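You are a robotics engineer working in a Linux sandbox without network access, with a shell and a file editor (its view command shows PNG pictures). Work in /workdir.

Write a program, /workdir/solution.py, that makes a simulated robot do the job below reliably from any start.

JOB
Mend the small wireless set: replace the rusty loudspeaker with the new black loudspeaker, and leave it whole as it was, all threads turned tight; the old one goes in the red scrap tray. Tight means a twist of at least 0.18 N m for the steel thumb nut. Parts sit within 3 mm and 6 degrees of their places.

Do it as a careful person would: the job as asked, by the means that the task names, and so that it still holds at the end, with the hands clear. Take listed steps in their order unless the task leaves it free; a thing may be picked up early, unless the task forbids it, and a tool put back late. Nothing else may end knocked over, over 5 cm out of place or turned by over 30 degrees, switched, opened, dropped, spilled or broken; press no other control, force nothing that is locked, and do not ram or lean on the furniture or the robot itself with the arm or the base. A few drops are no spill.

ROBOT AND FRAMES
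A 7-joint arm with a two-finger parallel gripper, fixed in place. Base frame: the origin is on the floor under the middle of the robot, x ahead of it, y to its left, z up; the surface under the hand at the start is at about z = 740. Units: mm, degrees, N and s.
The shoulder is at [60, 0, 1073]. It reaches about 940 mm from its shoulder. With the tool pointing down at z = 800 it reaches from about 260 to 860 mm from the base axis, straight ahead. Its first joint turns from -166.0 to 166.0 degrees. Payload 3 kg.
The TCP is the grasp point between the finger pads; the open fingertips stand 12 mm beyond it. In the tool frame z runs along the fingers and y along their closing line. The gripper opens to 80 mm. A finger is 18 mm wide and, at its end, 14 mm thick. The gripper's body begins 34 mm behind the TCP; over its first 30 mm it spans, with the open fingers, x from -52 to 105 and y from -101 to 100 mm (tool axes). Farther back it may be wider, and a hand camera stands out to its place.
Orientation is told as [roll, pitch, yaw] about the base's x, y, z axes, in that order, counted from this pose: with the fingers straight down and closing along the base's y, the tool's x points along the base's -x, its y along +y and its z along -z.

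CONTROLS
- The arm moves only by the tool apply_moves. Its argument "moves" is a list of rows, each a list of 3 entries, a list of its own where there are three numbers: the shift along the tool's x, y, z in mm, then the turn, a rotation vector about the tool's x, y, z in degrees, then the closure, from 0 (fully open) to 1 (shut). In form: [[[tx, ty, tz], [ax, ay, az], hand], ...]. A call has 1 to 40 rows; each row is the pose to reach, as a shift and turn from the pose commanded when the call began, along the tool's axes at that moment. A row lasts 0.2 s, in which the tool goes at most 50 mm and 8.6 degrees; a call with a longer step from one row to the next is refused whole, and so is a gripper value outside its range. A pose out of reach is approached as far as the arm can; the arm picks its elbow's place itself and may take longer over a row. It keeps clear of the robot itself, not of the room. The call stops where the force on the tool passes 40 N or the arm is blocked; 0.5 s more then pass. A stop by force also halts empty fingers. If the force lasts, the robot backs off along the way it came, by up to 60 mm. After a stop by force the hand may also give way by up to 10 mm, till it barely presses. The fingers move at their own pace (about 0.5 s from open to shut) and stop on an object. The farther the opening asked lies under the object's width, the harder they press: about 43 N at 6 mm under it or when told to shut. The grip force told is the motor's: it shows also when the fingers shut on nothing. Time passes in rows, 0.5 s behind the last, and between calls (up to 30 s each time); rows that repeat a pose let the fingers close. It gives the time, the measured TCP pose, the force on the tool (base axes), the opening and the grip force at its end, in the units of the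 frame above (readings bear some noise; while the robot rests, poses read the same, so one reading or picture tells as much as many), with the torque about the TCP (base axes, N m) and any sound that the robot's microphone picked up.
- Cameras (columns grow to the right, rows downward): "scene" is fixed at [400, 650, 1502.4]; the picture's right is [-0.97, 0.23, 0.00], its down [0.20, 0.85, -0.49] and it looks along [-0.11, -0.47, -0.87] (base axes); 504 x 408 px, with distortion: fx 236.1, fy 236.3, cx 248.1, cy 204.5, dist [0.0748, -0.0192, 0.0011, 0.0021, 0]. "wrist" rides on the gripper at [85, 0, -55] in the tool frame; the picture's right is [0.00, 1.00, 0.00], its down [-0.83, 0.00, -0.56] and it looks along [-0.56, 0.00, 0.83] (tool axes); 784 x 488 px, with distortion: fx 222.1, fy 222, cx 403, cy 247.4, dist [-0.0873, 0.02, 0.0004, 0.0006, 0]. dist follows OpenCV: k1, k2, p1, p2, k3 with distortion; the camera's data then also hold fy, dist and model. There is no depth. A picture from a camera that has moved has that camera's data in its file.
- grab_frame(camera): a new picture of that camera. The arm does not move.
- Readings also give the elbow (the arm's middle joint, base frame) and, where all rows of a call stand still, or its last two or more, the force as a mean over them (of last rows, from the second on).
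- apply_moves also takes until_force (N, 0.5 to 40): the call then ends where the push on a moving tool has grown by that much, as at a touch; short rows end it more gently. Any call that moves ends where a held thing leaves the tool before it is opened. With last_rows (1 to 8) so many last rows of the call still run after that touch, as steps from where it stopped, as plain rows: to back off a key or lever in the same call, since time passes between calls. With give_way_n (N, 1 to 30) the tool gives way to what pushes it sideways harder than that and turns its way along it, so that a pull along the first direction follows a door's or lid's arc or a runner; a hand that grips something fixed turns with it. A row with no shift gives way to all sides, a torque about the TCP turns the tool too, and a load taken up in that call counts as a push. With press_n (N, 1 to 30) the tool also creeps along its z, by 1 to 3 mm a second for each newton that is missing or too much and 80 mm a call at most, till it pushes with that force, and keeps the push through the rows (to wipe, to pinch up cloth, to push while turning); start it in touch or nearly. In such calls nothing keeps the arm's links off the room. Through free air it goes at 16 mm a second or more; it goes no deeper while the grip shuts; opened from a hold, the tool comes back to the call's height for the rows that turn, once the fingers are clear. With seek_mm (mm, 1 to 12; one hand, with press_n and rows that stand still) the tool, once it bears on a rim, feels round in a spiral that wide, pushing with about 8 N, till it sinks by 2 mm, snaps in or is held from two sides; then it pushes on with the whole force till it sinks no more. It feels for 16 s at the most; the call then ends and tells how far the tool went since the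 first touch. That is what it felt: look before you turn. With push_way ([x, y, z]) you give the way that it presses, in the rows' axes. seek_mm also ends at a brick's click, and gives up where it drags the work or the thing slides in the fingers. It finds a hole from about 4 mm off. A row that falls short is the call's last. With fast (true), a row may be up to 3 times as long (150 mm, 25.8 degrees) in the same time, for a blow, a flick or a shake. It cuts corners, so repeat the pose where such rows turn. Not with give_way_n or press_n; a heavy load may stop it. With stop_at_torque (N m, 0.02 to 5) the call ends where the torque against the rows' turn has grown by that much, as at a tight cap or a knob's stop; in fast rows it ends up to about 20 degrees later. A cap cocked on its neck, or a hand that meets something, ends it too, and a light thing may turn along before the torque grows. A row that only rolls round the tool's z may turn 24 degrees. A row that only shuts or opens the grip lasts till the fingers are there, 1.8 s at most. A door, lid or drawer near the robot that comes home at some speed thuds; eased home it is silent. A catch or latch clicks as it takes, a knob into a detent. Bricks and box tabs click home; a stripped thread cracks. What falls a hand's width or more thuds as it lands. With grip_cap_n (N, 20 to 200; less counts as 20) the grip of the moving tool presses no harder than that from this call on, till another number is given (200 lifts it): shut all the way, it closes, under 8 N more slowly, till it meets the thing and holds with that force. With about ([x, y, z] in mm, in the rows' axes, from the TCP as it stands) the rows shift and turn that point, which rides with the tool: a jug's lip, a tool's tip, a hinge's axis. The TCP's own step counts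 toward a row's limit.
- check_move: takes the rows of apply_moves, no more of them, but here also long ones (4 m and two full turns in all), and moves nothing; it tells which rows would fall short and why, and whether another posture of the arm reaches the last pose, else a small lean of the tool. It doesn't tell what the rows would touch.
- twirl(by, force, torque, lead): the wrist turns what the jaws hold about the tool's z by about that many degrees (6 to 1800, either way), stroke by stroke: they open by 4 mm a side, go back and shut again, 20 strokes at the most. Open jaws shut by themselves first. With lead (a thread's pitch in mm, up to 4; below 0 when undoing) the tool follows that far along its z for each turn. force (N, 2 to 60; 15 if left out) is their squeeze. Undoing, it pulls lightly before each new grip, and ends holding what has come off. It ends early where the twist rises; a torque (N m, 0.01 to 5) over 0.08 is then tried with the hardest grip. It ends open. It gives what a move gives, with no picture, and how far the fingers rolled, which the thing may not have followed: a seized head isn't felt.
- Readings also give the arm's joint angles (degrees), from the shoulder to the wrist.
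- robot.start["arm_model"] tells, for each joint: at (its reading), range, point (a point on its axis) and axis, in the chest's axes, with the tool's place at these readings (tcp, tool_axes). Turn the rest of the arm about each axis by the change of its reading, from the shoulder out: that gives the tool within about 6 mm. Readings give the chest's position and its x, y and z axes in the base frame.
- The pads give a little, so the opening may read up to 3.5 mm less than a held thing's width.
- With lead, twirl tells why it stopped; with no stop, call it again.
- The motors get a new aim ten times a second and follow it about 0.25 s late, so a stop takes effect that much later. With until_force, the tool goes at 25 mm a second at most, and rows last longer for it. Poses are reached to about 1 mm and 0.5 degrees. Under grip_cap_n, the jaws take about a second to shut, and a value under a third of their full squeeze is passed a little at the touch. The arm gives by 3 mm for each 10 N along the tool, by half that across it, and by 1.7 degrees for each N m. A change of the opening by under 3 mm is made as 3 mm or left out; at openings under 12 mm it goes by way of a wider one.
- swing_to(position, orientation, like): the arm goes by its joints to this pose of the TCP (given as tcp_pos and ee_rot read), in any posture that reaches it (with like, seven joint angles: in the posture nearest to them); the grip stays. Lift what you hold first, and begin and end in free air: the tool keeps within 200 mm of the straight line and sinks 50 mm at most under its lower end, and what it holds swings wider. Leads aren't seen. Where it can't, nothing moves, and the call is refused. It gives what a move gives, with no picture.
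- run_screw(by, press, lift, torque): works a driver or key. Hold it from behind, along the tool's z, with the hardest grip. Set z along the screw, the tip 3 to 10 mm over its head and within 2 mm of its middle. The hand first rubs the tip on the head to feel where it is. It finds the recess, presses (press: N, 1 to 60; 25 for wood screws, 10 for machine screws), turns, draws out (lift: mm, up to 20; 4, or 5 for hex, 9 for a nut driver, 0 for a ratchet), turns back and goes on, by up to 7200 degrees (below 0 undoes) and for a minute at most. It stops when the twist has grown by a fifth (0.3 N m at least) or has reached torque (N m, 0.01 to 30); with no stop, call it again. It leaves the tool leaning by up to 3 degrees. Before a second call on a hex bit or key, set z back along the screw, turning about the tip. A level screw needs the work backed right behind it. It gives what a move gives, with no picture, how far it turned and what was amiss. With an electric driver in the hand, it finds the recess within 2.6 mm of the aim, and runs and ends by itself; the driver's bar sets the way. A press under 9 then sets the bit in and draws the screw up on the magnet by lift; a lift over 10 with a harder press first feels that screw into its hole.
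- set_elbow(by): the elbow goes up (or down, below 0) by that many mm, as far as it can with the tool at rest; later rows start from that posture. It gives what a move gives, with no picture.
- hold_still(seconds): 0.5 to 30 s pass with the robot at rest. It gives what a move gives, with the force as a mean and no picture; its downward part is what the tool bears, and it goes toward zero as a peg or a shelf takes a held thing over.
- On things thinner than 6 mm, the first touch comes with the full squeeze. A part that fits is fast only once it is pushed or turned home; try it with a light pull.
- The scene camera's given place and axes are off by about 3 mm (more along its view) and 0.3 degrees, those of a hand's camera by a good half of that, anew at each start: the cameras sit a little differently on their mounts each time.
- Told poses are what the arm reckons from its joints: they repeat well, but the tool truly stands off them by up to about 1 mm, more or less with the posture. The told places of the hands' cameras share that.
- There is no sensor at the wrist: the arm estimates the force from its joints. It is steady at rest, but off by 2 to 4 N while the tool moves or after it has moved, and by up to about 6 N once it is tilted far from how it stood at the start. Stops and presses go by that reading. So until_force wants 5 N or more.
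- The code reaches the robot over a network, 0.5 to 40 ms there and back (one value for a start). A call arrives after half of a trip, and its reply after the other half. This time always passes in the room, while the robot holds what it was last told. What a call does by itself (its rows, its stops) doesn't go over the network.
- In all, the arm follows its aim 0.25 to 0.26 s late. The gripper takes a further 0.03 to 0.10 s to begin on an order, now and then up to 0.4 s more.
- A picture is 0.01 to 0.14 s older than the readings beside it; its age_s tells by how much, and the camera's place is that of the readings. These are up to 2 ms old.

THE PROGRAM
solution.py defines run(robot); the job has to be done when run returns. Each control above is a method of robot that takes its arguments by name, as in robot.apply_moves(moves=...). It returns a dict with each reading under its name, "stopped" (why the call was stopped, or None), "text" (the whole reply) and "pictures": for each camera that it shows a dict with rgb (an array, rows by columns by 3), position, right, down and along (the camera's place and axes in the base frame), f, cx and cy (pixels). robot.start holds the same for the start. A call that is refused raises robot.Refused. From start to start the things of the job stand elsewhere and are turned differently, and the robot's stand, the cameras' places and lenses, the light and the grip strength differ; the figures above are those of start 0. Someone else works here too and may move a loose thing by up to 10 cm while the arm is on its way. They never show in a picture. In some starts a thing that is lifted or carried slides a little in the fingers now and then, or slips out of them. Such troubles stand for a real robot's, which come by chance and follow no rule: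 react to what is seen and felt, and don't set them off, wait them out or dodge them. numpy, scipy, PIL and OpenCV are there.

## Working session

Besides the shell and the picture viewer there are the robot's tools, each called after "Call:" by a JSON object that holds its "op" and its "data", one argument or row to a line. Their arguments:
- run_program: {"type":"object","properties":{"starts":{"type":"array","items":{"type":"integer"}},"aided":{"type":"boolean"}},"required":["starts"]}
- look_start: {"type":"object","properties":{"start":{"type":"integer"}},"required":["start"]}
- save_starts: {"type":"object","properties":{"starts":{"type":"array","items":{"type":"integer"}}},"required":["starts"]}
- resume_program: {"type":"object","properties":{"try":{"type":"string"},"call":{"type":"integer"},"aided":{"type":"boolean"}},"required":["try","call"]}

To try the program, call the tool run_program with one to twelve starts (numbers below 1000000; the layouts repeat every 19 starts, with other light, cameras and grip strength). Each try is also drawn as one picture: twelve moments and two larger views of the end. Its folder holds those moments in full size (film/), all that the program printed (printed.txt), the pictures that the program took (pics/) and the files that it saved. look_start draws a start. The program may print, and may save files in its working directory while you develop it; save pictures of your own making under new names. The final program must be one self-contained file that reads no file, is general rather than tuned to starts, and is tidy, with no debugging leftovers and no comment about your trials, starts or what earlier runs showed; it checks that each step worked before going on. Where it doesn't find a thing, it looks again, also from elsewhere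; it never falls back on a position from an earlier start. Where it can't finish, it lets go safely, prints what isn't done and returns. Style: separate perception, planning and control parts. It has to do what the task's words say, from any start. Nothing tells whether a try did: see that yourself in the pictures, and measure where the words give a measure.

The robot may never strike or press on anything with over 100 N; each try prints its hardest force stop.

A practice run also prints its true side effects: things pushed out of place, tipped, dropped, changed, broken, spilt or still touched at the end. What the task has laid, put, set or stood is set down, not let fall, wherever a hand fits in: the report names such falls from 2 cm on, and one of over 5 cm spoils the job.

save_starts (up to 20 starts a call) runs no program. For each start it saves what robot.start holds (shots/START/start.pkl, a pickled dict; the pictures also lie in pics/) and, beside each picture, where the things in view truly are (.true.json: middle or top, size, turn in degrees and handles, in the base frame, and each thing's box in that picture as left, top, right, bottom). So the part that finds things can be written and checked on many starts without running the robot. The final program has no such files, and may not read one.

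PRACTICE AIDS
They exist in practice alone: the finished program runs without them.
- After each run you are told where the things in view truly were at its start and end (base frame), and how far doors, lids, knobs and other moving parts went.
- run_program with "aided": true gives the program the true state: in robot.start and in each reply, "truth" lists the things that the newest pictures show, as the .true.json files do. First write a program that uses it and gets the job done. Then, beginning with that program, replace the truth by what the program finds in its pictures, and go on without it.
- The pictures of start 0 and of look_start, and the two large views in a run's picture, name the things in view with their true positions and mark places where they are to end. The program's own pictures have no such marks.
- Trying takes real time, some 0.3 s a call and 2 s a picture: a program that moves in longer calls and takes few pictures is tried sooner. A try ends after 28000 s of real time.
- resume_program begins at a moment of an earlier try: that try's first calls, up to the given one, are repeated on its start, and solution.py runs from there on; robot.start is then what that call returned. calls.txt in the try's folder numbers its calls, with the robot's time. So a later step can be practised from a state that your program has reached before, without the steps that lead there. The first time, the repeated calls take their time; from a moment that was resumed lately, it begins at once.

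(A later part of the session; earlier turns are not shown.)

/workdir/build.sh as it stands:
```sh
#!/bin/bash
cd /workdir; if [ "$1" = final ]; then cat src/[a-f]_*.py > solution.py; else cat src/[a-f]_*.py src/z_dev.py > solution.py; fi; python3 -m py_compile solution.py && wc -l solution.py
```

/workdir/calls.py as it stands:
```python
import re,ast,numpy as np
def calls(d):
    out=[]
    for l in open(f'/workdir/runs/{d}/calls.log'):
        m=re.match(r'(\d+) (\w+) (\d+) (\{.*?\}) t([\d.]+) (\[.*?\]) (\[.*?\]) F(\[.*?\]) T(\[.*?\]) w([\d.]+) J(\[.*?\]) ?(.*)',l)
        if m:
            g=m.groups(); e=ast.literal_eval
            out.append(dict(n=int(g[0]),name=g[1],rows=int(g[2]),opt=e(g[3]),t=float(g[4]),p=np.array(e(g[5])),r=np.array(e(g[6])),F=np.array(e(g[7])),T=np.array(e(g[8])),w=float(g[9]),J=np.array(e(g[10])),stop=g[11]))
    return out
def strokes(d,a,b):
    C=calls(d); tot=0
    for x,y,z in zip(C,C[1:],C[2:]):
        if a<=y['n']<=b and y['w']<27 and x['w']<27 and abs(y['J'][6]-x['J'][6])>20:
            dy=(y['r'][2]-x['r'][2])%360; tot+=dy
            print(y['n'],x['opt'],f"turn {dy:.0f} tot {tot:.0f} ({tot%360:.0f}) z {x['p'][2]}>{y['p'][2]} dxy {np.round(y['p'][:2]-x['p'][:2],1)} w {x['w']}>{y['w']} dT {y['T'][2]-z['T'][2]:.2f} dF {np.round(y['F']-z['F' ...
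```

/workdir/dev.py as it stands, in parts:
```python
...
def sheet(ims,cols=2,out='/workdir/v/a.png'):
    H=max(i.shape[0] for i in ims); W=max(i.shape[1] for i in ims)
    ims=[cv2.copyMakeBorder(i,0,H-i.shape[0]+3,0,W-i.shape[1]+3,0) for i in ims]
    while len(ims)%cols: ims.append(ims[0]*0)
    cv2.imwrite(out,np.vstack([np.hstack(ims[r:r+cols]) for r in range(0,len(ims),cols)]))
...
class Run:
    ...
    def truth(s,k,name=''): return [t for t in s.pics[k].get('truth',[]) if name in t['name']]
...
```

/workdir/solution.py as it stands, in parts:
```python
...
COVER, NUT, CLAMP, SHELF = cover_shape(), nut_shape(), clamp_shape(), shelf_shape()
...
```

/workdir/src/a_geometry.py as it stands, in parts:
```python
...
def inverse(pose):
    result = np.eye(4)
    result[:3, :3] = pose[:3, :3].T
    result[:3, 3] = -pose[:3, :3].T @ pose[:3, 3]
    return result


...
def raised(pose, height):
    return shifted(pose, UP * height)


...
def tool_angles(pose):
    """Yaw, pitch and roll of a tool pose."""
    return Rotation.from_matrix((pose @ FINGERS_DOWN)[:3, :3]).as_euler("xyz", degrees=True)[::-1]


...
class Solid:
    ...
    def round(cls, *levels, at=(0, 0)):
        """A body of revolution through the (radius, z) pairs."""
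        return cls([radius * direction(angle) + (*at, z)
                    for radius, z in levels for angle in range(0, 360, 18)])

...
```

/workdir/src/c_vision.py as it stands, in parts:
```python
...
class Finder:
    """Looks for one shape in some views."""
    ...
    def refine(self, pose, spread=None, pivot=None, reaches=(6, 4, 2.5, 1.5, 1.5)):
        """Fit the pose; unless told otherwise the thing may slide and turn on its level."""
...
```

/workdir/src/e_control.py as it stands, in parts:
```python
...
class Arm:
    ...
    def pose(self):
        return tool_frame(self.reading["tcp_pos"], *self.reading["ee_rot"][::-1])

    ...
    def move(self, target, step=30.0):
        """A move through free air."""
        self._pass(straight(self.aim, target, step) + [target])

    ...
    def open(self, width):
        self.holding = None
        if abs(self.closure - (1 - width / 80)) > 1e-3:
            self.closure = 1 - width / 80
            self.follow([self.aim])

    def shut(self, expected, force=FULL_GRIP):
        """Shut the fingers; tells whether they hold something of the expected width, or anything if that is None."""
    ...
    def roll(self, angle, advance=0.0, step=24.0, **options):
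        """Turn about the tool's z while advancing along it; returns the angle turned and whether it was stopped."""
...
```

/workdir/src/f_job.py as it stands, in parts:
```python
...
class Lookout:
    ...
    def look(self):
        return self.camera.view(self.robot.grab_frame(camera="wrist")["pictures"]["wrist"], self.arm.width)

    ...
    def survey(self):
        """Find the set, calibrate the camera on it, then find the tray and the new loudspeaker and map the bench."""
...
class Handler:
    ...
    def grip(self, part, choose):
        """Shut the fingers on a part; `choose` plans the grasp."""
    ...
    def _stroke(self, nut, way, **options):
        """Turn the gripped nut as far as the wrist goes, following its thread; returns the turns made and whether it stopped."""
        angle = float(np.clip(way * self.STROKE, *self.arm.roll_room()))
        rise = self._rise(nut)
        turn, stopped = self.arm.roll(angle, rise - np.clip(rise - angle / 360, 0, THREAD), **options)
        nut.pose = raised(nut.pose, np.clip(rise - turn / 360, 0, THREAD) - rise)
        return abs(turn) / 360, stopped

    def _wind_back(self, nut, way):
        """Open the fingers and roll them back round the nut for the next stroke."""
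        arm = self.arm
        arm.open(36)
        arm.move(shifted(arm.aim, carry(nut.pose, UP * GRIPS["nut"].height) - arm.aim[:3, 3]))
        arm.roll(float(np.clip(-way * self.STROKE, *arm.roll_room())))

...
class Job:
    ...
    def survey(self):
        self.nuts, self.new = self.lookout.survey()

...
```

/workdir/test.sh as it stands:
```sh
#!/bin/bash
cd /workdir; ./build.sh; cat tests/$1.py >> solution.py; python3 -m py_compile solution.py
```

```bash
cd /workdir && cat > tests/ecc.py <<'EOF'

def main(job,tap):
    job.survey(); arm=job.arm; h=job.handler
    f=open('ecc.txt','w')
    for nut in job.nuts[::-1]:
        h.grip(nut,job.planner.grasp_on_seat); c=nut.pose[:3,3].copy()
        def show(tag):
            v=job.lookout.look(); T=[t for t in tap.truth if 'thumb nut' in t['name'] and 'goal' not in t['name']]
            t=np.array(min(T,key=lambda t:np.linalg.norm(nut.pose[:2,3]-t['centre'][:2]))['centre']) if T else c*np.nan
            s=Finder([v],NUT).refine(nut.pose,(3,3,3,0,0,0))
            print(tag,'yaw %4.0f'%tool_angles(arm.pose)[0],'J3 %3.0f'%arm.reading['joint angles'][2],'tcp',(arm.pose[:2,3]-c[:2]).round(1),'F',np.array(arm.reading['wrist_force']),'true',(t-c)[:2].round(1),'seen',(s.pose[:2,3]-c[:2]).round(1),'inhand',(inverse(v.tool)@s.pose)[:2,3].round(1),'%.2f'%s.rating,file=f,flush=True)
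        show('grip ')
        h._stroke(nut,-1); show('first')
        for k in range(2):
            arm.open(36); show('open ')
            h._wind_back(nut,-1); show('back ')
            arm.shut(25,30); show('shut ')
            for j in range(4):
                arm.roll(-68,-0.19); nut.pose=raised(nut.pose,0.19); show(' turn')
        h._wind_back(nut,-1); show('back ')
        for j in range(4):
            arm.roll(-68); show(' free')
        for j in range(4):
            arm.roll(68); show(' free')
        arm.roll(-272); show(' FREE')
        arm.roll(272); show(' FREE')
        arm.open(44); arm.move(raised(arm.aim,60))
EOF
./test.sh ecc
```

```text
2229 solution.py
```

Call:
{"op": "run_program", "data": {
  "starts": [5,7],
  "aided": true
}}

```text
start 5: the program ran to its end; ended at 165 s after 162 calls; force stops 0; side effects: none; picture: runs/030_start5/film.png
truly, at the start (base frame, mm): midget radio cabinet middle [761.0, 230.0, 798.0], turned -69.0 degrees; new black loudspeaker middle [520.0, 330.0, 764.0], turned 130.0 degrees; midget back cover middle [768.0, 233.0, 848.0], turned -69.0 degrees; steel thumb nut middle [742.0, 300.0, 848.0], turned -69.0 degrees; steel thumb nut middle [794.0, 166.0, 848.0], turned -69.0 degrees; red scrap tray top [605.0, 527.0, 744.0], turned -119.0 degrees
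truly, at the end (base frame, mm): midget radio cabinet middle [762.0, 230.0, 798.0], turned -69.0 degrees; new black loudspeaker middle [520.0, 330.0, 764.0], turned 130.0 degrees; midget back cover middle [769.0, 232.0, 848.0], turned -69.0 degrees; steel thumb nut middle [743.0, 300.0, 849.0], turned -95.0 degrees; steel thumb nut middle [794.0, 165.0, 849.0], turned -94.0 degrees; red scrap tray top [605.0, 527.0, 744.0], turned -119.0 degrees; red scrap tray middle [605.0, 527.0, 754.0], turned 61.0 degrees; radio leaflet middle [1007.0, 482.0, 873.0], turned -37.0 degrees
[162 t165 p66] !END cpu 22

start 7: the program ran to its end; ended at 170 s after 162 calls; force stops 0; side effects: none; picture: runs/030_start7/film.png
truly, at the start (base frame, mm): midget radio cabinet middle [771.0, 291.0, 798.0], turned -62.0 degrees; new black loudspeaker middle [405.0, 506.0, 764.0], turned -86.0 degrees; midget back cover middle [777.0, 295.0, 848.0], turned -62.0 degrees; steel thumb nut middle [743.0, 358.0, 848.0], turned -62.0 degrees; steel thumb nut middle [811.0, 231.0, 848.0], turned -62.0 degrees; red scrap tray top [576.0, 663.0, 744.0], turned 135.0 degrees
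truly, at the end (base frame, mm): midget radio cabinet middle [771.0, 291.0, 798.0], turned -61.0 degrees; new black loudspeaker middle [405.0, 506.0, 764.0], turned -86.0 degrees; midget back cover middle [777.0, 295.0, 848.0], turned -61.0 degrees; steel thumb nut middle [743.0, 358.0, 849.0], turned -87.0 degrees; steel thumb nut middle [811.0, 231.0, 849.0], turned -90.0 degrees; red scrap tray top [576.0, 663.0, 744.0], turned 135.0 degrees; radio leaflet middle [923.0, 542.0, 873.0], turned -38.0 degrees; red scrap tray middle [576.0, 663.0, 754.0], turned -45.0 degrees; silver valve screen middle [1039.0, 80.0, 771.0], turned -45.0 degrees; silver valve screen middle [985.0, 26.0, 771.0], turned -45.0 degrees
[162 t170 p66] !END cpu 22
```

```bash
cd /workdir && cat runs/030_start5/ecc.txt | sed 's/  */ /g'; echo; head -28 runs/030_start7/ecc.txt | sed 's/  */ /g'
```

```text
grip yaw 58 J3 0 tcp [0.1 0.1] F [-1.1 2. -1.4] true [ 0. -0.9] seen [0.6 0.2] inhand [-1.1 -0.3] 0.82
first yaw -154 J3 27 tcp [0.8 0.9] F [0.2 2.3 1.8] true [ 0. -0.9] seen [0.6 0.1] inhand [-1. -0.2] 0.91
open yaw -154 J3 26 tcp [ 0.7 -0.6] F [ 0.2 -0.7 0.3] true [ 0. -0.9] seen [0.8 0.1] inhand [-0.3 -1.5] 0.86
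back yaw -79 J3 -22 tcp [-0.2 -0.2] F [-0.2 1.2 0. ] true [ 0. -0.9] seen [0.5 0.3] inhand [0.5 0.2] 0.80
shut yaw -78 J3 -22 tcp [ 0.3 -0.4] F [-0.1 0.1 -0.1] true [ 0. -0.9] seen [ 0.8 -0.3] inhand [ 0.3 -0.3] 0.86
 turn yaw -10 J3 -10 tcp [1.2 0.4] F [ 3.8 2.3 -1.6] true [ 0. -0.9] seen [0.6 0.1] inhand [ 0.6 -0.4] 0.86
 turn yaw 58 J3 1 tcp [0.9 1.4] F [ 0.2 4.1 -1.6] true [ 0. -0.9] seen [0.4 0. ] inhand [ 0.6 -0.2] 0.79
 turn yaw 126 J3 13 tcp [-0.5 1.3] F [-1.6 3.4 -1.5] true [ 0. -0.9] seen [ 0.7 -0. ] inhand [ 0.5 -0.3] 0.81
 turn yaw -166 J3 25 tcp [-0.7 0.3] F [-3. 2.7 -1.5] true [ 0. -0.9] seen [0.7 0.1] inhand [ 0.3 -0.3] 0.91
open yaw -166 J3 25 tcp [-0.1 -0.6] F [ 0. 1.9 -1.1] true [ 0. -0.9] seen [0.6 0.1] inhand [-0. -1.1] 0.85
back yaw -80 J3 -22 tcp [ 0.6 -0.5] F [ 0.2 -0.7 -0.7] true [ 0. -0.9] seen [0.7 0.7] inhand [ 1. -0.6] 0.77
shut yaw -80 J3 -22 tcp [ 0.4 -0.5] F [ 0.9 -0.5 -0.9] true [ 0. -0.9] seen [0.6 0.1] inhand [ 0.6 -0.3] 0.80
 turn yaw -11 J3 -10 tcp [1. 0.4] F [ 3.5 3.2 -0.5] true [ 0. -0.9] seen [ 0.6 -0. ] inhand [ 0.6 -0.3] 0.81
 turn yaw 57 J3 1 tcp [0.9 1.1] F [0.4 3.2 0.1] true [ 0. -0.9] seen [ 0.6 -0.1] inhand [ 0.4 -0.2] 0.79
 turn yaw 124 J3 13 tcp [-0.2 1.2] F [ 1.2 3.9 -0.9] true [ 0. -0.9] seen [0.7 0.1] inhand [ 0.3 -0.3] 0.82
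 turn yaw -168 J3 25 tcp [-0.6 0.2] F [-2.1 1.8 0.7] true [ 0. -0.9] seen [0.7 0.2] inhand [ 0. -0.3] 0.91
back yaw -80 J3 -22 tcp [ 0.3 -0.1] F [-0.4 0.4 -2.8] true [ 0. -0.9] seen [0.7 0.2] inhand [ 0.3 -0.3] 0.81
 free yaw -11 J3 -12 tcp [ 0.9 -0.7] F [-0.5 0.7 -0.4] true [ 0. -0.9] seen [ 0.5 -0.2] inhand [0.8 0.8] 0.80
 free yaw 57 J3 1 tcp [0.6 0.2] F [ 0.8 2. -0.7] true [ 0. -0.9] seen [ 0.5 -0.4] inhand [-0.4 0.2] 0.79
 free yaw 125 J3 13 tcp [0.4 0.9] F [0.7 1.2 0. ] true [ 0. -0.9] seen [ 1. -0.3] inhand [ 0. -0.1] 0.86
 free yaw -167 J3 24 tcp [ 0.2 -0.3] F [ 0.4 0.5 -1.2] true [ 0. -0.9] seen [ 0.6 -0.2] inhand [-0.2 -1. ] 0.86
 free yaw 124 J3 13 tcp [ 0.7 -0.5] F [ 0.4 1.1 -0.7] true [ 0. -0.9] seen [ 0.9 -0.1] inhand [-1.4 -0.4] 0.83
 free yaw 56 J3 0 tcp [ 0.5 -1. ] F [-0.7 -0.5 -1.4] true [ 0. -0.9] seen [ 0.7 -0.5] inhand [-1. 0.5] 0.82
 free yaw -12 J3 -11 tcp [ 0.4 -0.4] F [ 0.7 1.2 -0.9] true [ 0. -0.9] seen [ 0.9 -0.2] inhand [-0. 0.5] 0.82
 free yaw -80 J3 -22 tcp [ 0. -0.6] F [ 0.7 0.9 -0.5] true [ 0. -0.9] seen [0.7 0.4] inhand [0.9 0.2] 0.80
 FREE yaw -167 J3 25 tcp [0.5 0.1] F [-0.3 0.9 -0.1] true [ 0. -0.9] seen [ 0.7 -0.1] inhand [-0.7 -0.9] 0.87
 FREE yaw -80 J3 -22 tcp [ 0.6 -1.2] F [ 1. 0.8 -0.3] true [ 0. -0.9] seen [0.9 0.4] inhand [ 1.3 -0.3] 0.82
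grip yaw 69 J3 1 tcp [-0.1 0.5] F [-1.6 1. 0.5] true [0.4 0.1] seen [0.6 0.4] inhand [-0.9 -0.2] 0.77
first yaw -142 J3 26 tcp [0.3 1.1] F [ 1.6 4.7 -0.7] true [0.4 0.1] seen [0.6 0. ] inhand [-1.2 -0.2] 0.90
open yaw -143 J3 26 tcp [ 0.5 -0. ] F [ 1.8 1.2 -0.4] true [0.4 0.1] seen [0.8 0.5] inhand [-0. -1.4] 0.88
back yaw -68 J3 -22 tcp [ 0.5 -0.2] F [ 0.2 0.6 -0.4] true [0.4 0.1] seen [0.5 0.4] inhand [ 0.9 -0.2] 0.86
shut yaw -68 J3 -22 tcp [0.4 0.4] F [-1.6 2.3 -0.8] true [0.4 0.1] seen [0.5 0.2] inhand [-0.2 -0.3] 0.92
 turn yaw 1 J3 -12 tcp [0.6 0.9] F [ 2. 5.1 -1.7] true [0.4 0.1] seen [0.6 0.4] inhand [-0. -0.4] 0.91
 turn yaw 69 J3 1 tcp [0.1 1.4] F [1.8 4.3 0. ] true [0.4 0.1] seen [0.3 0.2] inhand [ 0.2 -0.3] 0.82
 turn yaw 137 J3 12 tcp [-0.4 1.2] F [-2.1 1.9 -0.7] true [0.4 0.1] seen [0.5 0.1] inhand [ 0.1 -0.3] 0.82
 turn yaw -155 J3 24 tcp [-0.4 0.4] F [-1.2 3. -1.3] true [0.4 0.1] seen [0.6 0.4] inhand [-0.1 -0.3] 0.89
open yaw -156 J3 24 tcp [ 0.2 -0.1] F [ 0.9 0.3 -1.6] true [0.4 0.1] seen [0.5 0.5] inhand [-0.3 -1.3] 0.88
back yaw -69 J3 -22 tcp [-0.2 0.2] F [ 0.4 -0.2 -1.6] true [0.4 0.1] seen [0.5 0.6] inhand [ 0.2 -0.1] 0.86
shut yaw -69 J3 -22 tcp [ 0.5 -0.3] F [ 2.6 0.4 -2.6] true [0.4 0.1] seen [0.7 0.3] inhand [ 0.8 -0.3] 0.90
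 turn yaw -0 J3 -12 tcp [1.3 0.9] F [ 3.4 3.1 -1.6] true [0.4 0.1] seen [0.6 0.4] inhand [ 1. -0.4] 0.93
 turn yaw 68 J3 1 tcp [0.6 2.2] F [ 5.2 5. -1.1] true [0.4 0.1] seen [0.4 0. ] inhand [ 1.2 -0.3] 0.79
 turn yaw 136 J3 12 tcp [-0.9 1.7] F [-4.1 0.9 -0.5] true [0.4 0.1] seen [0.5 0.2] inhand [ 1.1 -0.3] 0.79
 turn yaw -156 J3 24 tcp [-1.2 0.3] F [-5.7 0.6 -0.4] true [0.4 0.1] seen [0.7 0.4] inhand [ 1. -0.2] 0.88
back yaw -70 J3 -22 tcp [0.4 0.3] F [ 0.6 0.9 -1. ] true [0.4 0.1] seen [0.6 0.5] inhand [-0.1 -0.1] 0.87
 free yaw -1 J3 -10 tcp [-0.1 0.1] F [ 1.1 1.7 -0.8] true [0.4 0.1] seen [0.4 0.1] inhand [-0.3 0.4] 0.84
 free yaw 67 J3 1 tcp [ 0.3 -0.2] F [ 0.8 1.6 -0.9] true [0.4 0.1] seen [0.5 0.2] inhand [-1.2 0.1] 0.83
 free yaw 135 J3 13 tcp [-0.1 -0.5] F [ 0. 0.1 -0.5] true [0.4 0.1] seen [0.8 0.3] inhand [-1.3 -1.4] 0.79
 free yaw -157 J3 25 tcp [ 0.4 -0.3] F [-0.1 0.7 -0.7] true [0.4 0.1] seen [0.5 0.4] inhand [-0.5 -1.7] 0.86
 free yaw 134 J3 12 tcp [0.1 0.7] F [ 0.2 -0.1 -0.9] true [0.4 0.1] seen [ 0.8 -0. ] inhand [-0.5 -0.4] 0.81
 free yaw 66 J3 1 tcp [ 0.3 -0.1] F [ 0.5 0.7 -0.1] true [0.4 0.1] seen [0.3 0.4] inhand [-1. 0.4] 0.85
 free yaw -2 J3 -10 tcp [ 0.3 -0.6] F [ 0. -0.6 -0.8] true [0.4 0.1] seen [-0. 0.6] inhand [0.1 1.3] 0.86
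 free yaw -70 J3 -22 tcp [0.4 0.4] F [-0.1 0.7 -0.7] true [0.4 0.1] seen [0.5 0.5] inhand [-0. -0.3] 0.86
 FREE yaw -157 J3 24 tcp [ 0.8 -0.4] F [ 0.1 0.1 -0.7] true [0.4 0.1] seen [0.8 0.2] inhand [-0.5 -1.8] 0.84
 FREE yaw -70 J3 -23 tcp [0.5 0.1] F [ 0.2 2. -1.2] true [0.4 0.1] seen [0.5 0.6] inhand [ 0.4 -0.2] 0.87

grip yaw 62 J3 1 tcp [-0.1 -0.1] F [-2.6 0.6 -0.2] true [0.1 0. ] seen [0.4 0.1] inhand [-0.7 -0.1] 0.66
first yaw -150 J3 24 tcp [0. 0.3] F [-3. 1.2 -1.1] true [0.1 0. ] seen [1.1 0.5] inhand [-0.1 0.1] 0.86
open yaw -150 J3 24 tcp [ 0.2 -0.4] F [-1.6 -0.5 -0.1] true [0.1 0. ] seen [1.2 0.2] inhand [-0. -0.6] 0.79
back yaw -78 J3 -20 tcp [ 0.3 -0.6] F [-1.5 0.9 -0.9] true [0.1 0. ] seen [0.6 0.9] inhand [ 0.6 -0.2] 0.72
shut yaw -78 J3 -20 tcp [ 0. -0.3] F [-0.9 1.7 -0.8] true [0.1 0. ] seen [0.8 0.9] inhand [0.3 0.2] 0.76
 turn yaw -10 J3 -10 tcp [-0.2 -0.1] F [ 1.4 2.2 -0.2] true [0.1 0. ] seen [0.6 0.1] inhand [-0.4 -0.1] 0.77
 turn yaw 58 J3 1 tcp [-0.4 0.2] F [ 1.6 -1. -1.5] true [0.1 0. ] seen [0.2 0.6] inhand [-0.7 0.2] 0.67
 turn yaw 126 J3 12 tcp [-0.6 0.3] F [-2. 2.8 -2. ] true [0.1 0. ] seen [ 0.4 -0.3] inhand [-0. 0.1] 0.80
 turn yaw -166 J3 22 tcp [-0.3 0.1] F [-0.1 3.6 -2.3] true [0.1 0. ] seen [ 0.9 -0.1] inhand [0. 0.1] 0.85
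open yaw -166 J3 22 tcp [-0.2 -0.5] F [-0.1 1.5 -2.1] true [0.1 0. ] seen [ 1.1 -0.2] inhand [ 0.2 -0.7] 0.81
back yaw -78 J3 -19 tcp [0. 0.] F [ 1.6 1.4 -0.7] true [0.1 0. ] seen [0.7 0.8] inhand [ 0.2 -0.1] 0.79
shut yaw -78 J3 -19 tcp [-0.3 0.3] F [ 2.9 0.6 -1.2] true [0.1 0. ] seen [0.6 0.6] inhand [-0.2 0.1] 0.78
 turn yaw -10 J3 -8 tcp [-0.6 0. ] F [-0.3 2.9 -0.8] true [0.1 0. ] seen [0.8 0.1] inhand [-1.2 0. ] 0.75
 turn yaw 58 J3 0 tcp [-0.4 -0.1] F [-0.8 0.4 -1.5] true [0.1 0. ] seen [0.2 0.1] inhand [-0.9 0. ] 0.60
 turn yaw 126 J3 11 tcp [0. 0.] F [ 0.3 -0.1 -1. ] true [0.1 0. ] seen [ 0.4 -0.4] inhand [-0.7 0.1] 0.82
 turn yaw -166 J3 21 tcp [0.1 0.3] F [-1.3 0.2 -0.8] true [0.1 0. ] seen [ 1.1 -0.1] inhand [-0.4 0.1] 0.86
back yaw -78 J3 -21 tcp [-0.3 -0.5] F [ 1.1 -0.5 -1.6] true [0.1 0. ] seen [0.9 0.3] inhand [0.4 0.2] 0.79
 free yaw -10 J3 -10 tcp [-0.5 -0.3] F [ 0.7 0.6 -0.8] true [0.1 0. ] seen [0.2 0.3] inhand [-0.4 0.3] 0.78
 free yaw 58 J3 1 tcp [-0.6 0.5] F [-1.1 1.6 -2. ] true [0.1 0. ] seen [ 0. -0.5] inhand [-0.1 -0.5] 0.69
 free yaw 126 J3 12 tcp [-0.5 -0.5] F [-0.5 2. -2.3] true [0.1 0. ] seen [ 0.7 -0.6] inhand [-0.6 -0.6] 0.78
 free yaw -166 J3 22 tcp [-0.7 -0.4] F [-0.2 3.1 -2.2] true [0.1 0. ] seen [1. 0.3] inhand [ 0.4 -0.6] 0.83
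 free yaw 126 J3 12 tcp [-0.3 -0.2] F [ 0. 1.2 -1. ] true [0.1 0. ] seen [ 0.6 -0.5] inhand [-0.4 -0.3] 0.81
 free yaw 57 J3 2 tcp [-0.1 -0.1] F [ 0.2 0.1 -2.2] true [0.1 0. ] seen [0.2 0.6] inhand [-0.9 0.3] 0.71
 free yaw -11 J3 -10 tcp [ 0.3 -0.9] F [-2. 0.8 -2.5] true [0.1 0. ] seen [0.5 0.4] inhand [0.1 0.8] 0.79
 free yaw -79 J3 -20 tcp [0.2 0.2] F [ 0.2 -0.1 -3.3] true [0.1 0. ] seen [0.6 0.6] inhand [-0. -0.3] 0.78
 FREE yaw -166 J3 21 tcp [-0.5 0.1] F [ 1.7 -1.7 -1.7] true [0.1 0. ] seen [ 1.1 -0.1] inhand [0.3 0. ] 0.80
 FREE yaw -78 J3 -19 tcp [-0.2 0.2] F [-0.2 0.2 -1.1] true [0.1 0. ] seen [0.6 0.4] inhand [-0.2 -0.1] 0.78
grip yaw 73 J3 1 tcp [-0.4 -0.4] F [-0.5 -0.7 0.4] true [0.7 1. ] seen [0.4 0.5] inhand [-1.4 -0. ] 0.64
```

```bash
cd /workdir && python3 -c "
from dev import *
r=Run(29,5)
for k in list(range(13,29)):
    print(k,r.pics[k]['n'],[(t['centre'],t['yaw'],t['tilt']) for t in r.truth(k,'thumb nut') if 'goal' not in t['name'] and t['centre'][2]>800])
from calls import *
strokes('029_start5',99,167); print(); strokes('029_start5',177,302); print(); strokes('029_start5',590,645)
" | sed 's/  */ /g'
```

```text
13 93 [([793.0, 166.0, 848.0], -69.0, 0)]
14 96 [([793.0, 166.0, 848.0], -69.0, 0)]
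15 98 [([793.0, 166.0, 848.0], -69.0, 0)]
16 172 [([815.0, 162.0, 848.0], -132.0, 0)]
17 175 [([815.0, 162.0, 848.0], -132.0, 0)]
18 177 [([815.0, 162.0, 848.0], -132.0, 0)]
19 307 [([815.0, 162.0, 848.0], -115.0, 0)]
20 310 [([815.0, 162.0, 848.0], -115.0, 0)]
21 312 [([815.0, 162.0, 848.0], -115.0, 0)]
22 447 [([815.0, 160.0, 848.0], -97.0, 0)]
23 450 [([815.0, 160.0, 848.0], -97.0, 0)]
24 452 [([815.0, 160.0, 848.0], -97.0, 0)]
25 587 [([813.0, 159.0, 853.0], 63.0, 0)]
26 590 [([813.0, 159.0, 853.0], 63.0, 0)]
27 592 [([813.0, 159.0, 853.0], 63.0, 0)]
28 645 [([813.0, 158.0, 875.0], -164.0, 0)]
102 {'grip_cap_n': 200} turn 148 tot 148 (148) z 855.7>856.2 dxy [ 0.9 -2.5] w 24.8>24.6 dT -0.36 dF [ 1.9 -2.5 -0.4]
107 {'grip_cap_n': 30} turn 275 tot 422 (62) z 855.7>856.1 dxy [-1.1 -2.5] w 25.0>24.9 dT 0.03 dF [-4.7 -5.1 -0.1]
112 {'grip_cap_n': 30} turn 276 tot 699 (339) z 855.8>856.4 dxy [ 0.1 -1.4] w 25.0>24.9 dT 0.07 dF [ 0.5 -4. 0.5]
117 {'grip_cap_n': 30} turn 276 tot 975 (255) z 856.2>857.0 dxy [ 0.4 -2.5] w 25.0>24.8 dT 0.04 dF [ 0.9 -3.8 0.7]
122 {'grip_cap_n': 30} turn 276 tot 1251 (171) z 857.3>857.6 dxy [ 0.4 -2.4] w 25.2>25.0 dT 0.03 dF [-1.1 -4.7 0.1]
127 {'grip_cap_n': 30} turn 277 tot 1528 (88) z 858.3>858.2 dxy [ 0.3 -2.2] w 25.1>25.0 dT 0.04 dF [ 0. -4.2 -0.6]
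132 {'grip_cap_n': 30} turn 276 tot 1804 (4) z 859.2>859.1 dxy [ 0.3 -2. ] w 25.1>24.9 dT -0.04 dF [ 0.4 -4.6 -0.1]
137 {'grip_cap_n': 30} turn 276 tot 2081 (281) z 860.1>859.9 dxy [ 0.1 -2.7] w 25.0>25.0 dT 0.00 dF [-0.3 -5.4 0.7]
142 {'grip_cap_n': 30} turn 276 tot 2357 (197) z 860.5>860.5 dxy [ 0.6 -3.3] w 25.0>25.0 dT 0.05 dF [ 0.4 -5.7 1. ]
147 {'grip_cap_n': 30} turn 276 tot 2634 (114) z 859.9>860.9 dxy [ 1. -3.7] w 25.1>25.0 dT -0.10 dF [-1.1 0.3 -0.3]
156 {'grip_cap_n': 60} turn 271 tot 2905 (25) z 860.4>860.7 dxy [ 0.9 -3.3] w 24.5>24.6 dT -0.07 dF [ 0.8 -6.8 -0.1]
161 {'grip_cap_n': 60} turn 276 tot 3181 (301) z 860.6>860.6 dxy [ 0.3 -3.5] w 24.9>24.8 dT -0.07 dF [-1.3 -7.2 0.2]
166 {'grip_cap_n': 60} turn 82 tot 3263 (23) z 860.3>861.4 dxy [-0.7 2.7] w 24.9>0.0 dT -0.09 dF [-2. 0.7 0.7]

181 {'grip_cap_n': 200} turn 148 tot 148 (148) z 856.0>856.5 dxy [0.3 0.2] w 24.6>24.8 dT -0.03 dF [-0.6 0.1 0.3]
186 {'grip_cap_n': 30} turn 278 tot 426 (66) z 855.5>856.3 dxy [0.4 0.6] w 24.8>25.3 dT -0.19 dF [ 0.3 -0.1 -0.7]
191 {'grip_cap_n': 30} turn 280 tot 705 (345) z 856.5>857.4 dxy [ 0.5 -0.2] w 24.8>25.3 dT -0.18 dF [ 1.2 2.7 -1. ]
196 {'grip_cap_n': 30} turn 279 tot 984 (264) z 857.5>857.8 dxy [0.2 0.7] w 24.8>25.4 dT -0.15 dF [2.3 2. 0.1]
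201 {'grip_cap_n': 30} turn 279 tot 1264 (184) z 857.5>858.8 dxy [0.8 0. ] w 24.8>25.3 dT -0.11 dF [1.2 1.1 0.1]
206 {'grip_cap_n': 30} turn 279 tot 1543 (103) z 858.9>859.2 dxy [0.1 0.4] w 24.6>25.2 dT -0.10 dF [ 0.9 0.5 -0.1]
211 {'grip_cap_n': 30} turn 279 tot 1822 (22) z 859.5>860.6 dxy [0.6 0.6] w 24.6>25.3 dT -0.14 dF [3.4 2.9 0. ]
216 {'grip_cap_n': 30} turn 278 tot 2100 (300) z 860.4>860.9 dxy [0.4 0. ] w 24.6>25.2 dT -0.10 dF [ 1.6 0.7 -0.2]
221 {'grip_cap_n': 30} turn 280 tot 2380 (220) z 860.6>861.9 dxy [ 0.4 -0.2] w 24.6>25.0 dT 0.00 dF [-0.1 0.5 -1.8]
230 {'grip_cap_n': 60} turn 273 tot 2654 (134) z 860.9>860.7 dxy [0. 0.6] w 24.6>24.9 dT -0.36 dF [-0.3 0.2 0.6]
235 {'grip_cap_n': 60} turn 279 tot 2932 (52) z 860.4>860.8 dxy [0.2 0.2] w 24.4>24.8 dT -0.29 dF [ 0.1 -0.2 0.9]
240 {'grip_cap_n': 60} turn 278 tot 3210 (330) z 860.7>861.0 dxy [-0.1 0.6] w 24.4>24.8 dT -0.06 dF [-0.4 0. -0.1]
249 {'grip_cap_n': 60} turn 273 tot 3484 (244) z 860.4>861.2 dxy [0.1 0.6] w 24.6>24.8 dT -0.36 dF [-3.9 1.1 0.3]
254 {'grip_cap_n': 60} turn 278 tot 3762 (162) z 861.1>861.0 dxy [1.2 0.2] w 24.4>24.5 dT -0.46 dF [ 2. 1.7 -0.1]
259 {'grip_cap_n': 60} turn 278 tot 4040 (80) z 860.7>861.2 dxy [0.1 0.4] w 24.5>24.6 dT -0.22 dF [-0.8 1.9 -0.6]
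264 {'grip_cap_n': 60} turn 278 tot 4318 (358) z 860.8>861.1 dxy [0.3 0.3] w 24.5>24.5 dT -0.32 dF [-1.7 0.3 1.6]
269 {'grip_cap_n': 60} turn 279 tot 4597 (277) z 861.0>861.2 dxy [0. 0.1] w 24.6>24.5 dT -0.47 dF [ 1.2 2.8 -0.2]
274 {'grip_cap_n': 60} turn 278 tot 4876 (196) z 860.4>861.5 dxy [-0.1 1. ] w 24.5>24.5 dT -0.19 dF [ 0.6 -0.4 -0.7]
283 {'grip_cap_n': 60} turn 273 tot 5149 (109) z 860.8>860.7 dxy [0.3 0.2] w 24.4>24.5 dT -0.29 dF [ 1. 2.2 -0.6]
288 {'grip_cap_n': 60} turn 278 tot 5427 (27) z 860.7>861.2 dxy [0. 0.2] w 24.6>24.5 dT -0.23 dF [-2.4 -0.4 0.4]
293 {'grip_cap_n': 60} turn 279 tot 5707 (307) z 860.8>860.9 dxy [1.1 0.6] w 24.8>24.5 dT -0.10 dF [0.7 0.8 2.9]
298 {'grip_cap_n': 60} turn 279 tot 5985 (225) z 860.1>861.0 dxy [0.7 0.1] w 24.8>24.5 dT -0.19 dF [ 1.7 0.9 -0.6]

596 {'grip_cap_n': 200} turn 150 tot 150 (150) z 861.2>861.7 dxy [0.8 0.8] w 24.8>24.8 dT -0.03 dF [3. 1.2 0.9]
601 {'grip_cap_n': 30} turn 278 tot 428 (68) z 854.2>854.9 dxy [0.1 0.3] w 25.9>25.9 dT 0.01 dF [-0.3 -0.3 0. ]
606 {'grip_cap_n': 30} turn 278 tot 706 (346) z 855.8>856.1 dxy [-0.2 -0.1] w 26.0>26.0 dT -0.01 dF [-0.5 0.3 0.2]
611 {'grip_cap_n': 30} turn 278 tot 984 (264) z 856.2>856.5 dxy [0.1 0.5] w 25.0>25.0 dT 0.00 dF [ 0.2 0.1 -0.3]
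616 {'grip_cap_n': 30} turn 278 tot 1261 (181) z 856.4>857.8 dxy [ 0.1 -0.1] w 24.8>24.8 dT 0.07 dF [ 0.4 -0.2 -0.6]
621 {'grip_cap_n': 30} turn 278 tot 1539 (99) z 857.8>858.8 dxy [0.1 0.3] w 25.1>25.1 dT 0.00 dF [-1.1 0. 0. ]
626 {'grip_cap_n': 30} turn 278 tot 1817 (17) z 858.9>859.3 dxy [0.2 0.4] w 25.0>25.0 dT -0.03 dF [-0.8 -0.1 -0.2]
631 {'grip_cap_n': 30} turn 278 tot 2095 (295) z 859.0>860.0 dxy [0. 0.5] w 24.6>24.6 dT -0.02 dF [-0.9 0.3 -0.1]
636 {'grip_cap_n': 30} turn 278 tot 2373 (213) z 860.1>860.5 dxy [ 0.2 -0.4] w 24.9>24.9 dT 0.02 dF [-1. 0.1 -0.1]
641 {'grip_cap_n': 30} turn 278 tot 2652 (132) z 860.9>861.1 dxy [0. 0.3] w 25.3>25.3 dT -0.02 dF [-0.5 0. -0.4]
```

```bash
cd /workdir && python3 -c "
from dev import *
r=Run(29,5)
ims=[]
for k in (15,18,21,24,27,12):
    im=cv2.imread(r.files[k])[130:400,220:590]; im=cv2.resize(im,None,fx=1.3,fy=1.3); cv2.putText(im,str(k),(5,20),0,.7,(0,255,255),2); ims.append(im)
sheet(ims,3)
from calls import *
strokes('029_start5',312,442); print(); strokes('029_start5',452,582)
" | sed 's/  */ /g'; ls runs/029_start5; grep -n "TAKE thumb\|TROUBLE\|held thumb" runs/029_start7/steps.log | head -12 | cut -c1-150
```

```text
316 {'grip_cap_n': 200} turn 149 tot 149 (149) z 856.0>856.6 dxy [0.1 0.5] w 24.6>24.6 dT -0.44 dF [0.3 2.2 0.3]
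321 {'grip_cap_n': 30} turn 278 tot 426 (66) z 854.5>856.1 dxy [0.1 0.6] w 25.3>24.9 dT 0.00 dF [-2.2 1.8 -0.2]
326 {'grip_cap_n': 30} turn 278 tot 705 (345) z 855.9>856.8 dxy [0. 0.5] w 25.1>24.8 dT -0.02 dF [-2.1 1.4 0.5]
331 {'grip_cap_n': 30} turn 278 tot 983 (263) z 856.1>857.6 dxy [-0.2 0.4] w 25.1>25.0 dT 0.01 dF [ 2.3 3. -0.4]
336 {'grip_cap_n': 30} turn 279 tot 1262 (182) z 857.8>858.4 dxy [0.3 0. ] w 25.2>24.9 dT 0.02 dF [ 1.5 1.7 -0.2]
341 {'grip_cap_n': 30} turn 278 tot 1540 (100) z 857.6>858.9 dxy [0.1 0.8] w 25.2>24.9 dT -0.09 dF [0.2 0.2 0.1]
346 {'grip_cap_n': 30} turn 279 tot 1819 (19) z 859.0>859.6 dxy [0.4 0.5] w 25.1>25.0 dT -0.05 dF [-0.4 0.5 0. ]
351 {'grip_cap_n': 30} turn 279 tot 2098 (298) z 859.6>860.2 dxy [0.1 0. ] w 25.1>25.0 dT 0.07 dF [0.1 0. 0.4]
356 {'grip_cap_n': 30} turn 279 tot 2377 (217) z 860.5>860.7 dxy [0.1 0. ] w 25.1>25.0 dT -0.02 dF [ 0.5 -0.3 0.1]
361 {'grip_cap_n': 30} turn 278 tot 2655 (135) z 860.9>861.0 dxy [0.2 0.6] w 25.1>25.1 dT 0.09 dF [-1.3 0.5 0.8]
370 {'grip_cap_n': 60} turn 274 tot 2929 (49) z 860.3>861.0 dxy [0.5 0.5] w 24.9>24.8 dT -0.08 dF [ 3.1 2.5 -0.1]
375 {'grip_cap_n': 60} turn 278 tot 3208 (328) z 860.8>861.2 dxy [-0.1 0.3] w 24.9>24.9 dT -0.09 dF [1. 1.6 1.6]
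380 {'grip_cap_n': 60} turn 278 tot 3486 (246) z 861.0>861.5 dxy [0.1 0.7] w 24.9>24.9 dT -0.09 dF [-1. 0.2 -0.7]
389 {'grip_cap_n': 60} turn 273 tot 3758 (158) z 861.0>861.1 dxy [0.2 0.3] w 24.9>24.9 dT -0.19 dF [ 1. -1.2 0.3]
394 {'grip_cap_n': 60} turn 278 tot 4036 (76) z 860.4>860.9 dxy [0.2 0.1] w 24.9>25.0 dT -0.04 dF [-1.7 0.8 1.5]
399 {'grip_cap_n': 60} turn 278 tot 4315 (355) z 860.0>860.9 dxy [0.2 0.7] w 24.8>24.9 dT -0.18 dF [0.1 0.4 0.3]
404 {'grip_cap_n': 60} turn 278 tot 4593 (273) z 860.3>860.8 dxy [ 0.3 -0.1] w 24.8>25.0 dT -0.23 dF [2.1 2.3 0.7]
409 {'grip_cap_n': 60} turn 279 tot 4872 (192) z 860.3>861.1 dxy [0.7 0.4] w 24.8>25.0 dT -0.14 dF [-1.1 -0.1 0.6]
414 {'grip_cap_n': 60} turn 278 tot 5150 (110) z 860.5>860.7 dxy [0. 0.4] w 24.6>25.0 dT -0.07 dF [-1. 0.3 0.5]
423 {'grip_cap_n': 60} turn 273 tot 5423 (23) z 860.8>861.3 dxy [0.1 0.2] w 24.9>25.0 dT -0.18 dF [0.6 1.7 0.4]
428 {'grip_cap_n': 60} turn 278 tot 5701 (301) z 861.4>862.0 dxy [-0.2 0.5] w 24.4>24.8 dT -0.33 dF [-0.5 1.6 2.6]
433 {'grip_cap_n': 60} turn 279 tot 5980 (220) z 861.0>861.2 dxy [ 0.4 -0.1] w 24.5>24.9 dT -0.16 dF [0.1 1. 0.3]
438 {'grip_cap_n': 60} turn 279 tot 6258 (138) z 860.6>861.2 dxy [0.3 0.2] w 24.5>24.9 dT 0.11 dF [ 0.4 -0.3 -0.4]

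456 {'grip_cap_n': 200} turn 148 tot 148 (148) z 855.5>856.3 dxy [0.2 0.3] w 24.9>25.0 dT -0.27 dF [-0.7 2. -0.3]
461 {'grip_cap_n': 30} turn 278 tot 426 (66) z 854.9>855.3 dxy [-0.2 0.8] w 24.8>25.3 dT -0.14 dF [1.8 1.2 0.3]
466 {'grip_cap_n': 30} turn 278 tot 704 (344) z 854.9>856.5 dxy [ 0.6 -0.5] w 24.8>25.0 dT -0.14 dF [ 0.6 0.5 -0.1]
471 {'grip_cap_n': 30} turn 278 tot 982 (262) z 856.2>857.2 dxy [ 0.2 -0.1] w 24.6>25.0 dT -0.16 dF [0.7 0.7 0.1]
476 {'grip_cap_n': 30} turn 277 tot 1259 (179) z 857.0>857.8 dxy [0.5 0.1] w 24.6>24.9 dT -0.22 dF [0.1 0.4 0. ]
481 {'grip_cap_n': 30} turn 278 tot 1537 (97) z 858.5>858.4 dxy [ 0.5 -0.1] w 24.6>25.0 dT -0.13 dF [1.1 0.8 0. ]
486 {'grip_cap_n': 30} turn 278 tot 1815 (15) z 858.6>859.5 dxy [0.3 0.7] w 24.6>24.9 dT -0.21 dF [-0.6 -0.6 0.8]
491 {'grip_cap_n': 30} turn 278 tot 2093 (293) z 859.8>860.6 dxy [0. 0.1] w 24.8>24.9 dT -0.24 dF [-0.2 1.1 0.7]
496 {'grip_cap_n': 30} turn 278 tot 2371 (211) z 860.3>861.0 dxy [-0.1 -0.6] w 24.8>24.8 dT -0.23 dF [-1.3 -0.1 1.1]
501 {'grip_cap_n': 30} turn 278 tot 2648 (128) z 860.4>861.0 dxy [ 0. -0.6] w 24.8>24.8 dT -0.31 dF [-0.6 0.2 -1. ]
510 {'grip_cap_n': 60} turn 273 tot 2921 (41) z 860.4>861.0 dxy [ 0. -0.8] w 24.4>24.5 dT -0.43 dF [-1.2 -4.5 0.8]
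515 {'grip_cap_n': 60} turn 279 tot 3200 (320) z 860.8>861.3 dxy [ 0.4 -0.9] w 24.6>24.5 dT -0.26 dF [-1.7 -3.7 1. ]
520 {'grip_cap_n': 60} turn 278 tot 3479 (239) z 861.2>861.2 dxy [ 0.4 -0.9] w 24.6>24.5 dT -0.22 dF [ 0.1 0.4 -0.5]
529 {'grip_cap_n': 60} turn 274 tot 3752 (152) z 860.7>861.1 dxy [ 0. -2.4] w 24.5>24.5 dT -0.18 dF [-3.6 -3.8 0.4]
534 {'grip_cap_n': 60} turn 280 tot 4032 (72) z 860.4>861.4 dxy [ 0.9 -1.7] w 24.8>24.5 dT -0.06 dF [ 2.1 -3.4 0.4]
539 {'grip_cap_n': 60} turn 279 tot 4311 (351) z 860.0>861.4 dxy [ 0.9 -1.9] w 24.8>24.5 dT -0.11 dF [ 0.7 -4.4 0.3]
544 {'grip_cap_n': 60} turn 279 tot 4590 (270) z 860.5>861.4 dxy [ 2.4 -1.7] w 24.8>24.4 dT 0.02 dF [8.6 0. 0.1]
549 {'grip_cap_n': 60} turn 280 tot 4870 (190) z 860.0>861.3 dxy [ 1.6 -1.8] w 24.8>24.5 dT 0.06 dF [ 3.1 1. -0.7]
554 {'grip_cap_n': 60} turn 279 tot 5148 (108) z 859.8>860.7 dxy [ 2.4 -1.6] w 24.9>24.9 dT 0.04 dF [-1. -1.4 -0.4]
563 {'grip_cap_n': 60} turn 274 tot 5422 (22) z 860.8>861.8 dxy [ 3.2 -1.9] w 24.4>24.4 dT 0.03 dF [ 6.9 -1.6 -0.1]
568 {'grip_cap_n': 60} turn 279 tot 5701 (301) z 861.1>861.9 dxy [ 2. -1.2] w 24.9>24.8 dT -0.01 dF [ 5.7 -1.3 0. ]
573 {'grip_cap_n': 60} turn 280 tot 5981 (221) z 860.8>861.7 dxy [ 2.2 -0.8] w 24.9>24.9 dT 0.02 dF [ 3.3 -3.6 0.2]
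578 {'grip_cap_n': 60} turn 279 tot 6259 (139) z 861.4>862.1 dxy [ 2.2 -1.7] w 24.4>24.4 dT 0.01 dF [-0.5 -0.8 0. ]
bench.pkl
calls.log
calls.txt
film
film.png
meta.pkl
pics
printed.txt
solution.py
steps.log
7:[28 t39 p8] TAKE thumb nut
12:[163 t284 p11]  held thumb nut 0.75/12 [-0.04 -0.08 14.69] d [-0.1  0.1 -0.2  0.1 -0.1  0. ] w 24.5 err[ 1.4 -0.1  0.6] dyaw0.0 tilt0.3/0
14:[165 t289 p12]  held thumb nut 0.76/1 [-0.05  0.03 14.91] d [ 0.  -0.1 -0.2  0.4 -0.5  0. ] w 24.5 err[ 0.6 -1.   0.4] dyaw0.0 tilt1.0/0
18:[170 t296 p13] TAKE thumb nut
23:[224 t388 p16]  held thumb nut 0.80/1 [ 0.32 -0.1  14.62] d [ 0.3  0.2 -0.1  0.2 -0.3  0. ] w 25.0 err[1.3 0.3 0.3] dyaw0.0 tilt0.5/0
25:[226 t392 p17]  held thumb nut 0.75/1 [ 0.2  -0.14 14.72] d [-0.1 -0.  -0.1  0.2 -0.4 -0. ] w 25.0 err[ 0.6 -0.6  0.5] dyaw0.0 tilt0.4/0
171:[516 t817 p82] TAKE thumb nut
174:[527 t829 p85]  held thumb nut 0.78/1 [-0.   -0.06 14.44] d [ 0.2  0.6 -0.  -0.5  0.1 -0. ] w 24.8 err[-0.  -0.2 -0.2] dyaw0.0 tilt0.6/0
176:[529 t833 p86]  held thumb nut 0.78/1 [ 0.09  0.04 14.44] d [-0.1 -0.1 -0.  -0.  -0.   0. ] w 24.8 err[-0.3 -0.2  0. ] dyaw0.0 tilt0.5/1
178:[531 t835 p87]  held thumb nut 0.74/12 [ 0.37 -0.04 14.18] d [ 0.  -0.3  0.3  0.4 -0.1 -0. ] w 24.8 err[-0.7 -0.7  0.3] dyaw0.0 tilt0.7/1
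192:[613 t954 p91] TAKE thumb nut
195:[624 t967 p94]  held thumb nut 0.79/1 [-0.93 -0.08 14.13] d [-1.2 -0.5  0.1  0.1 -0.3  0. ] w 24.8 err[-0.2 -0.6 -0. ] dyaw0.0 tilt0.4/0
```

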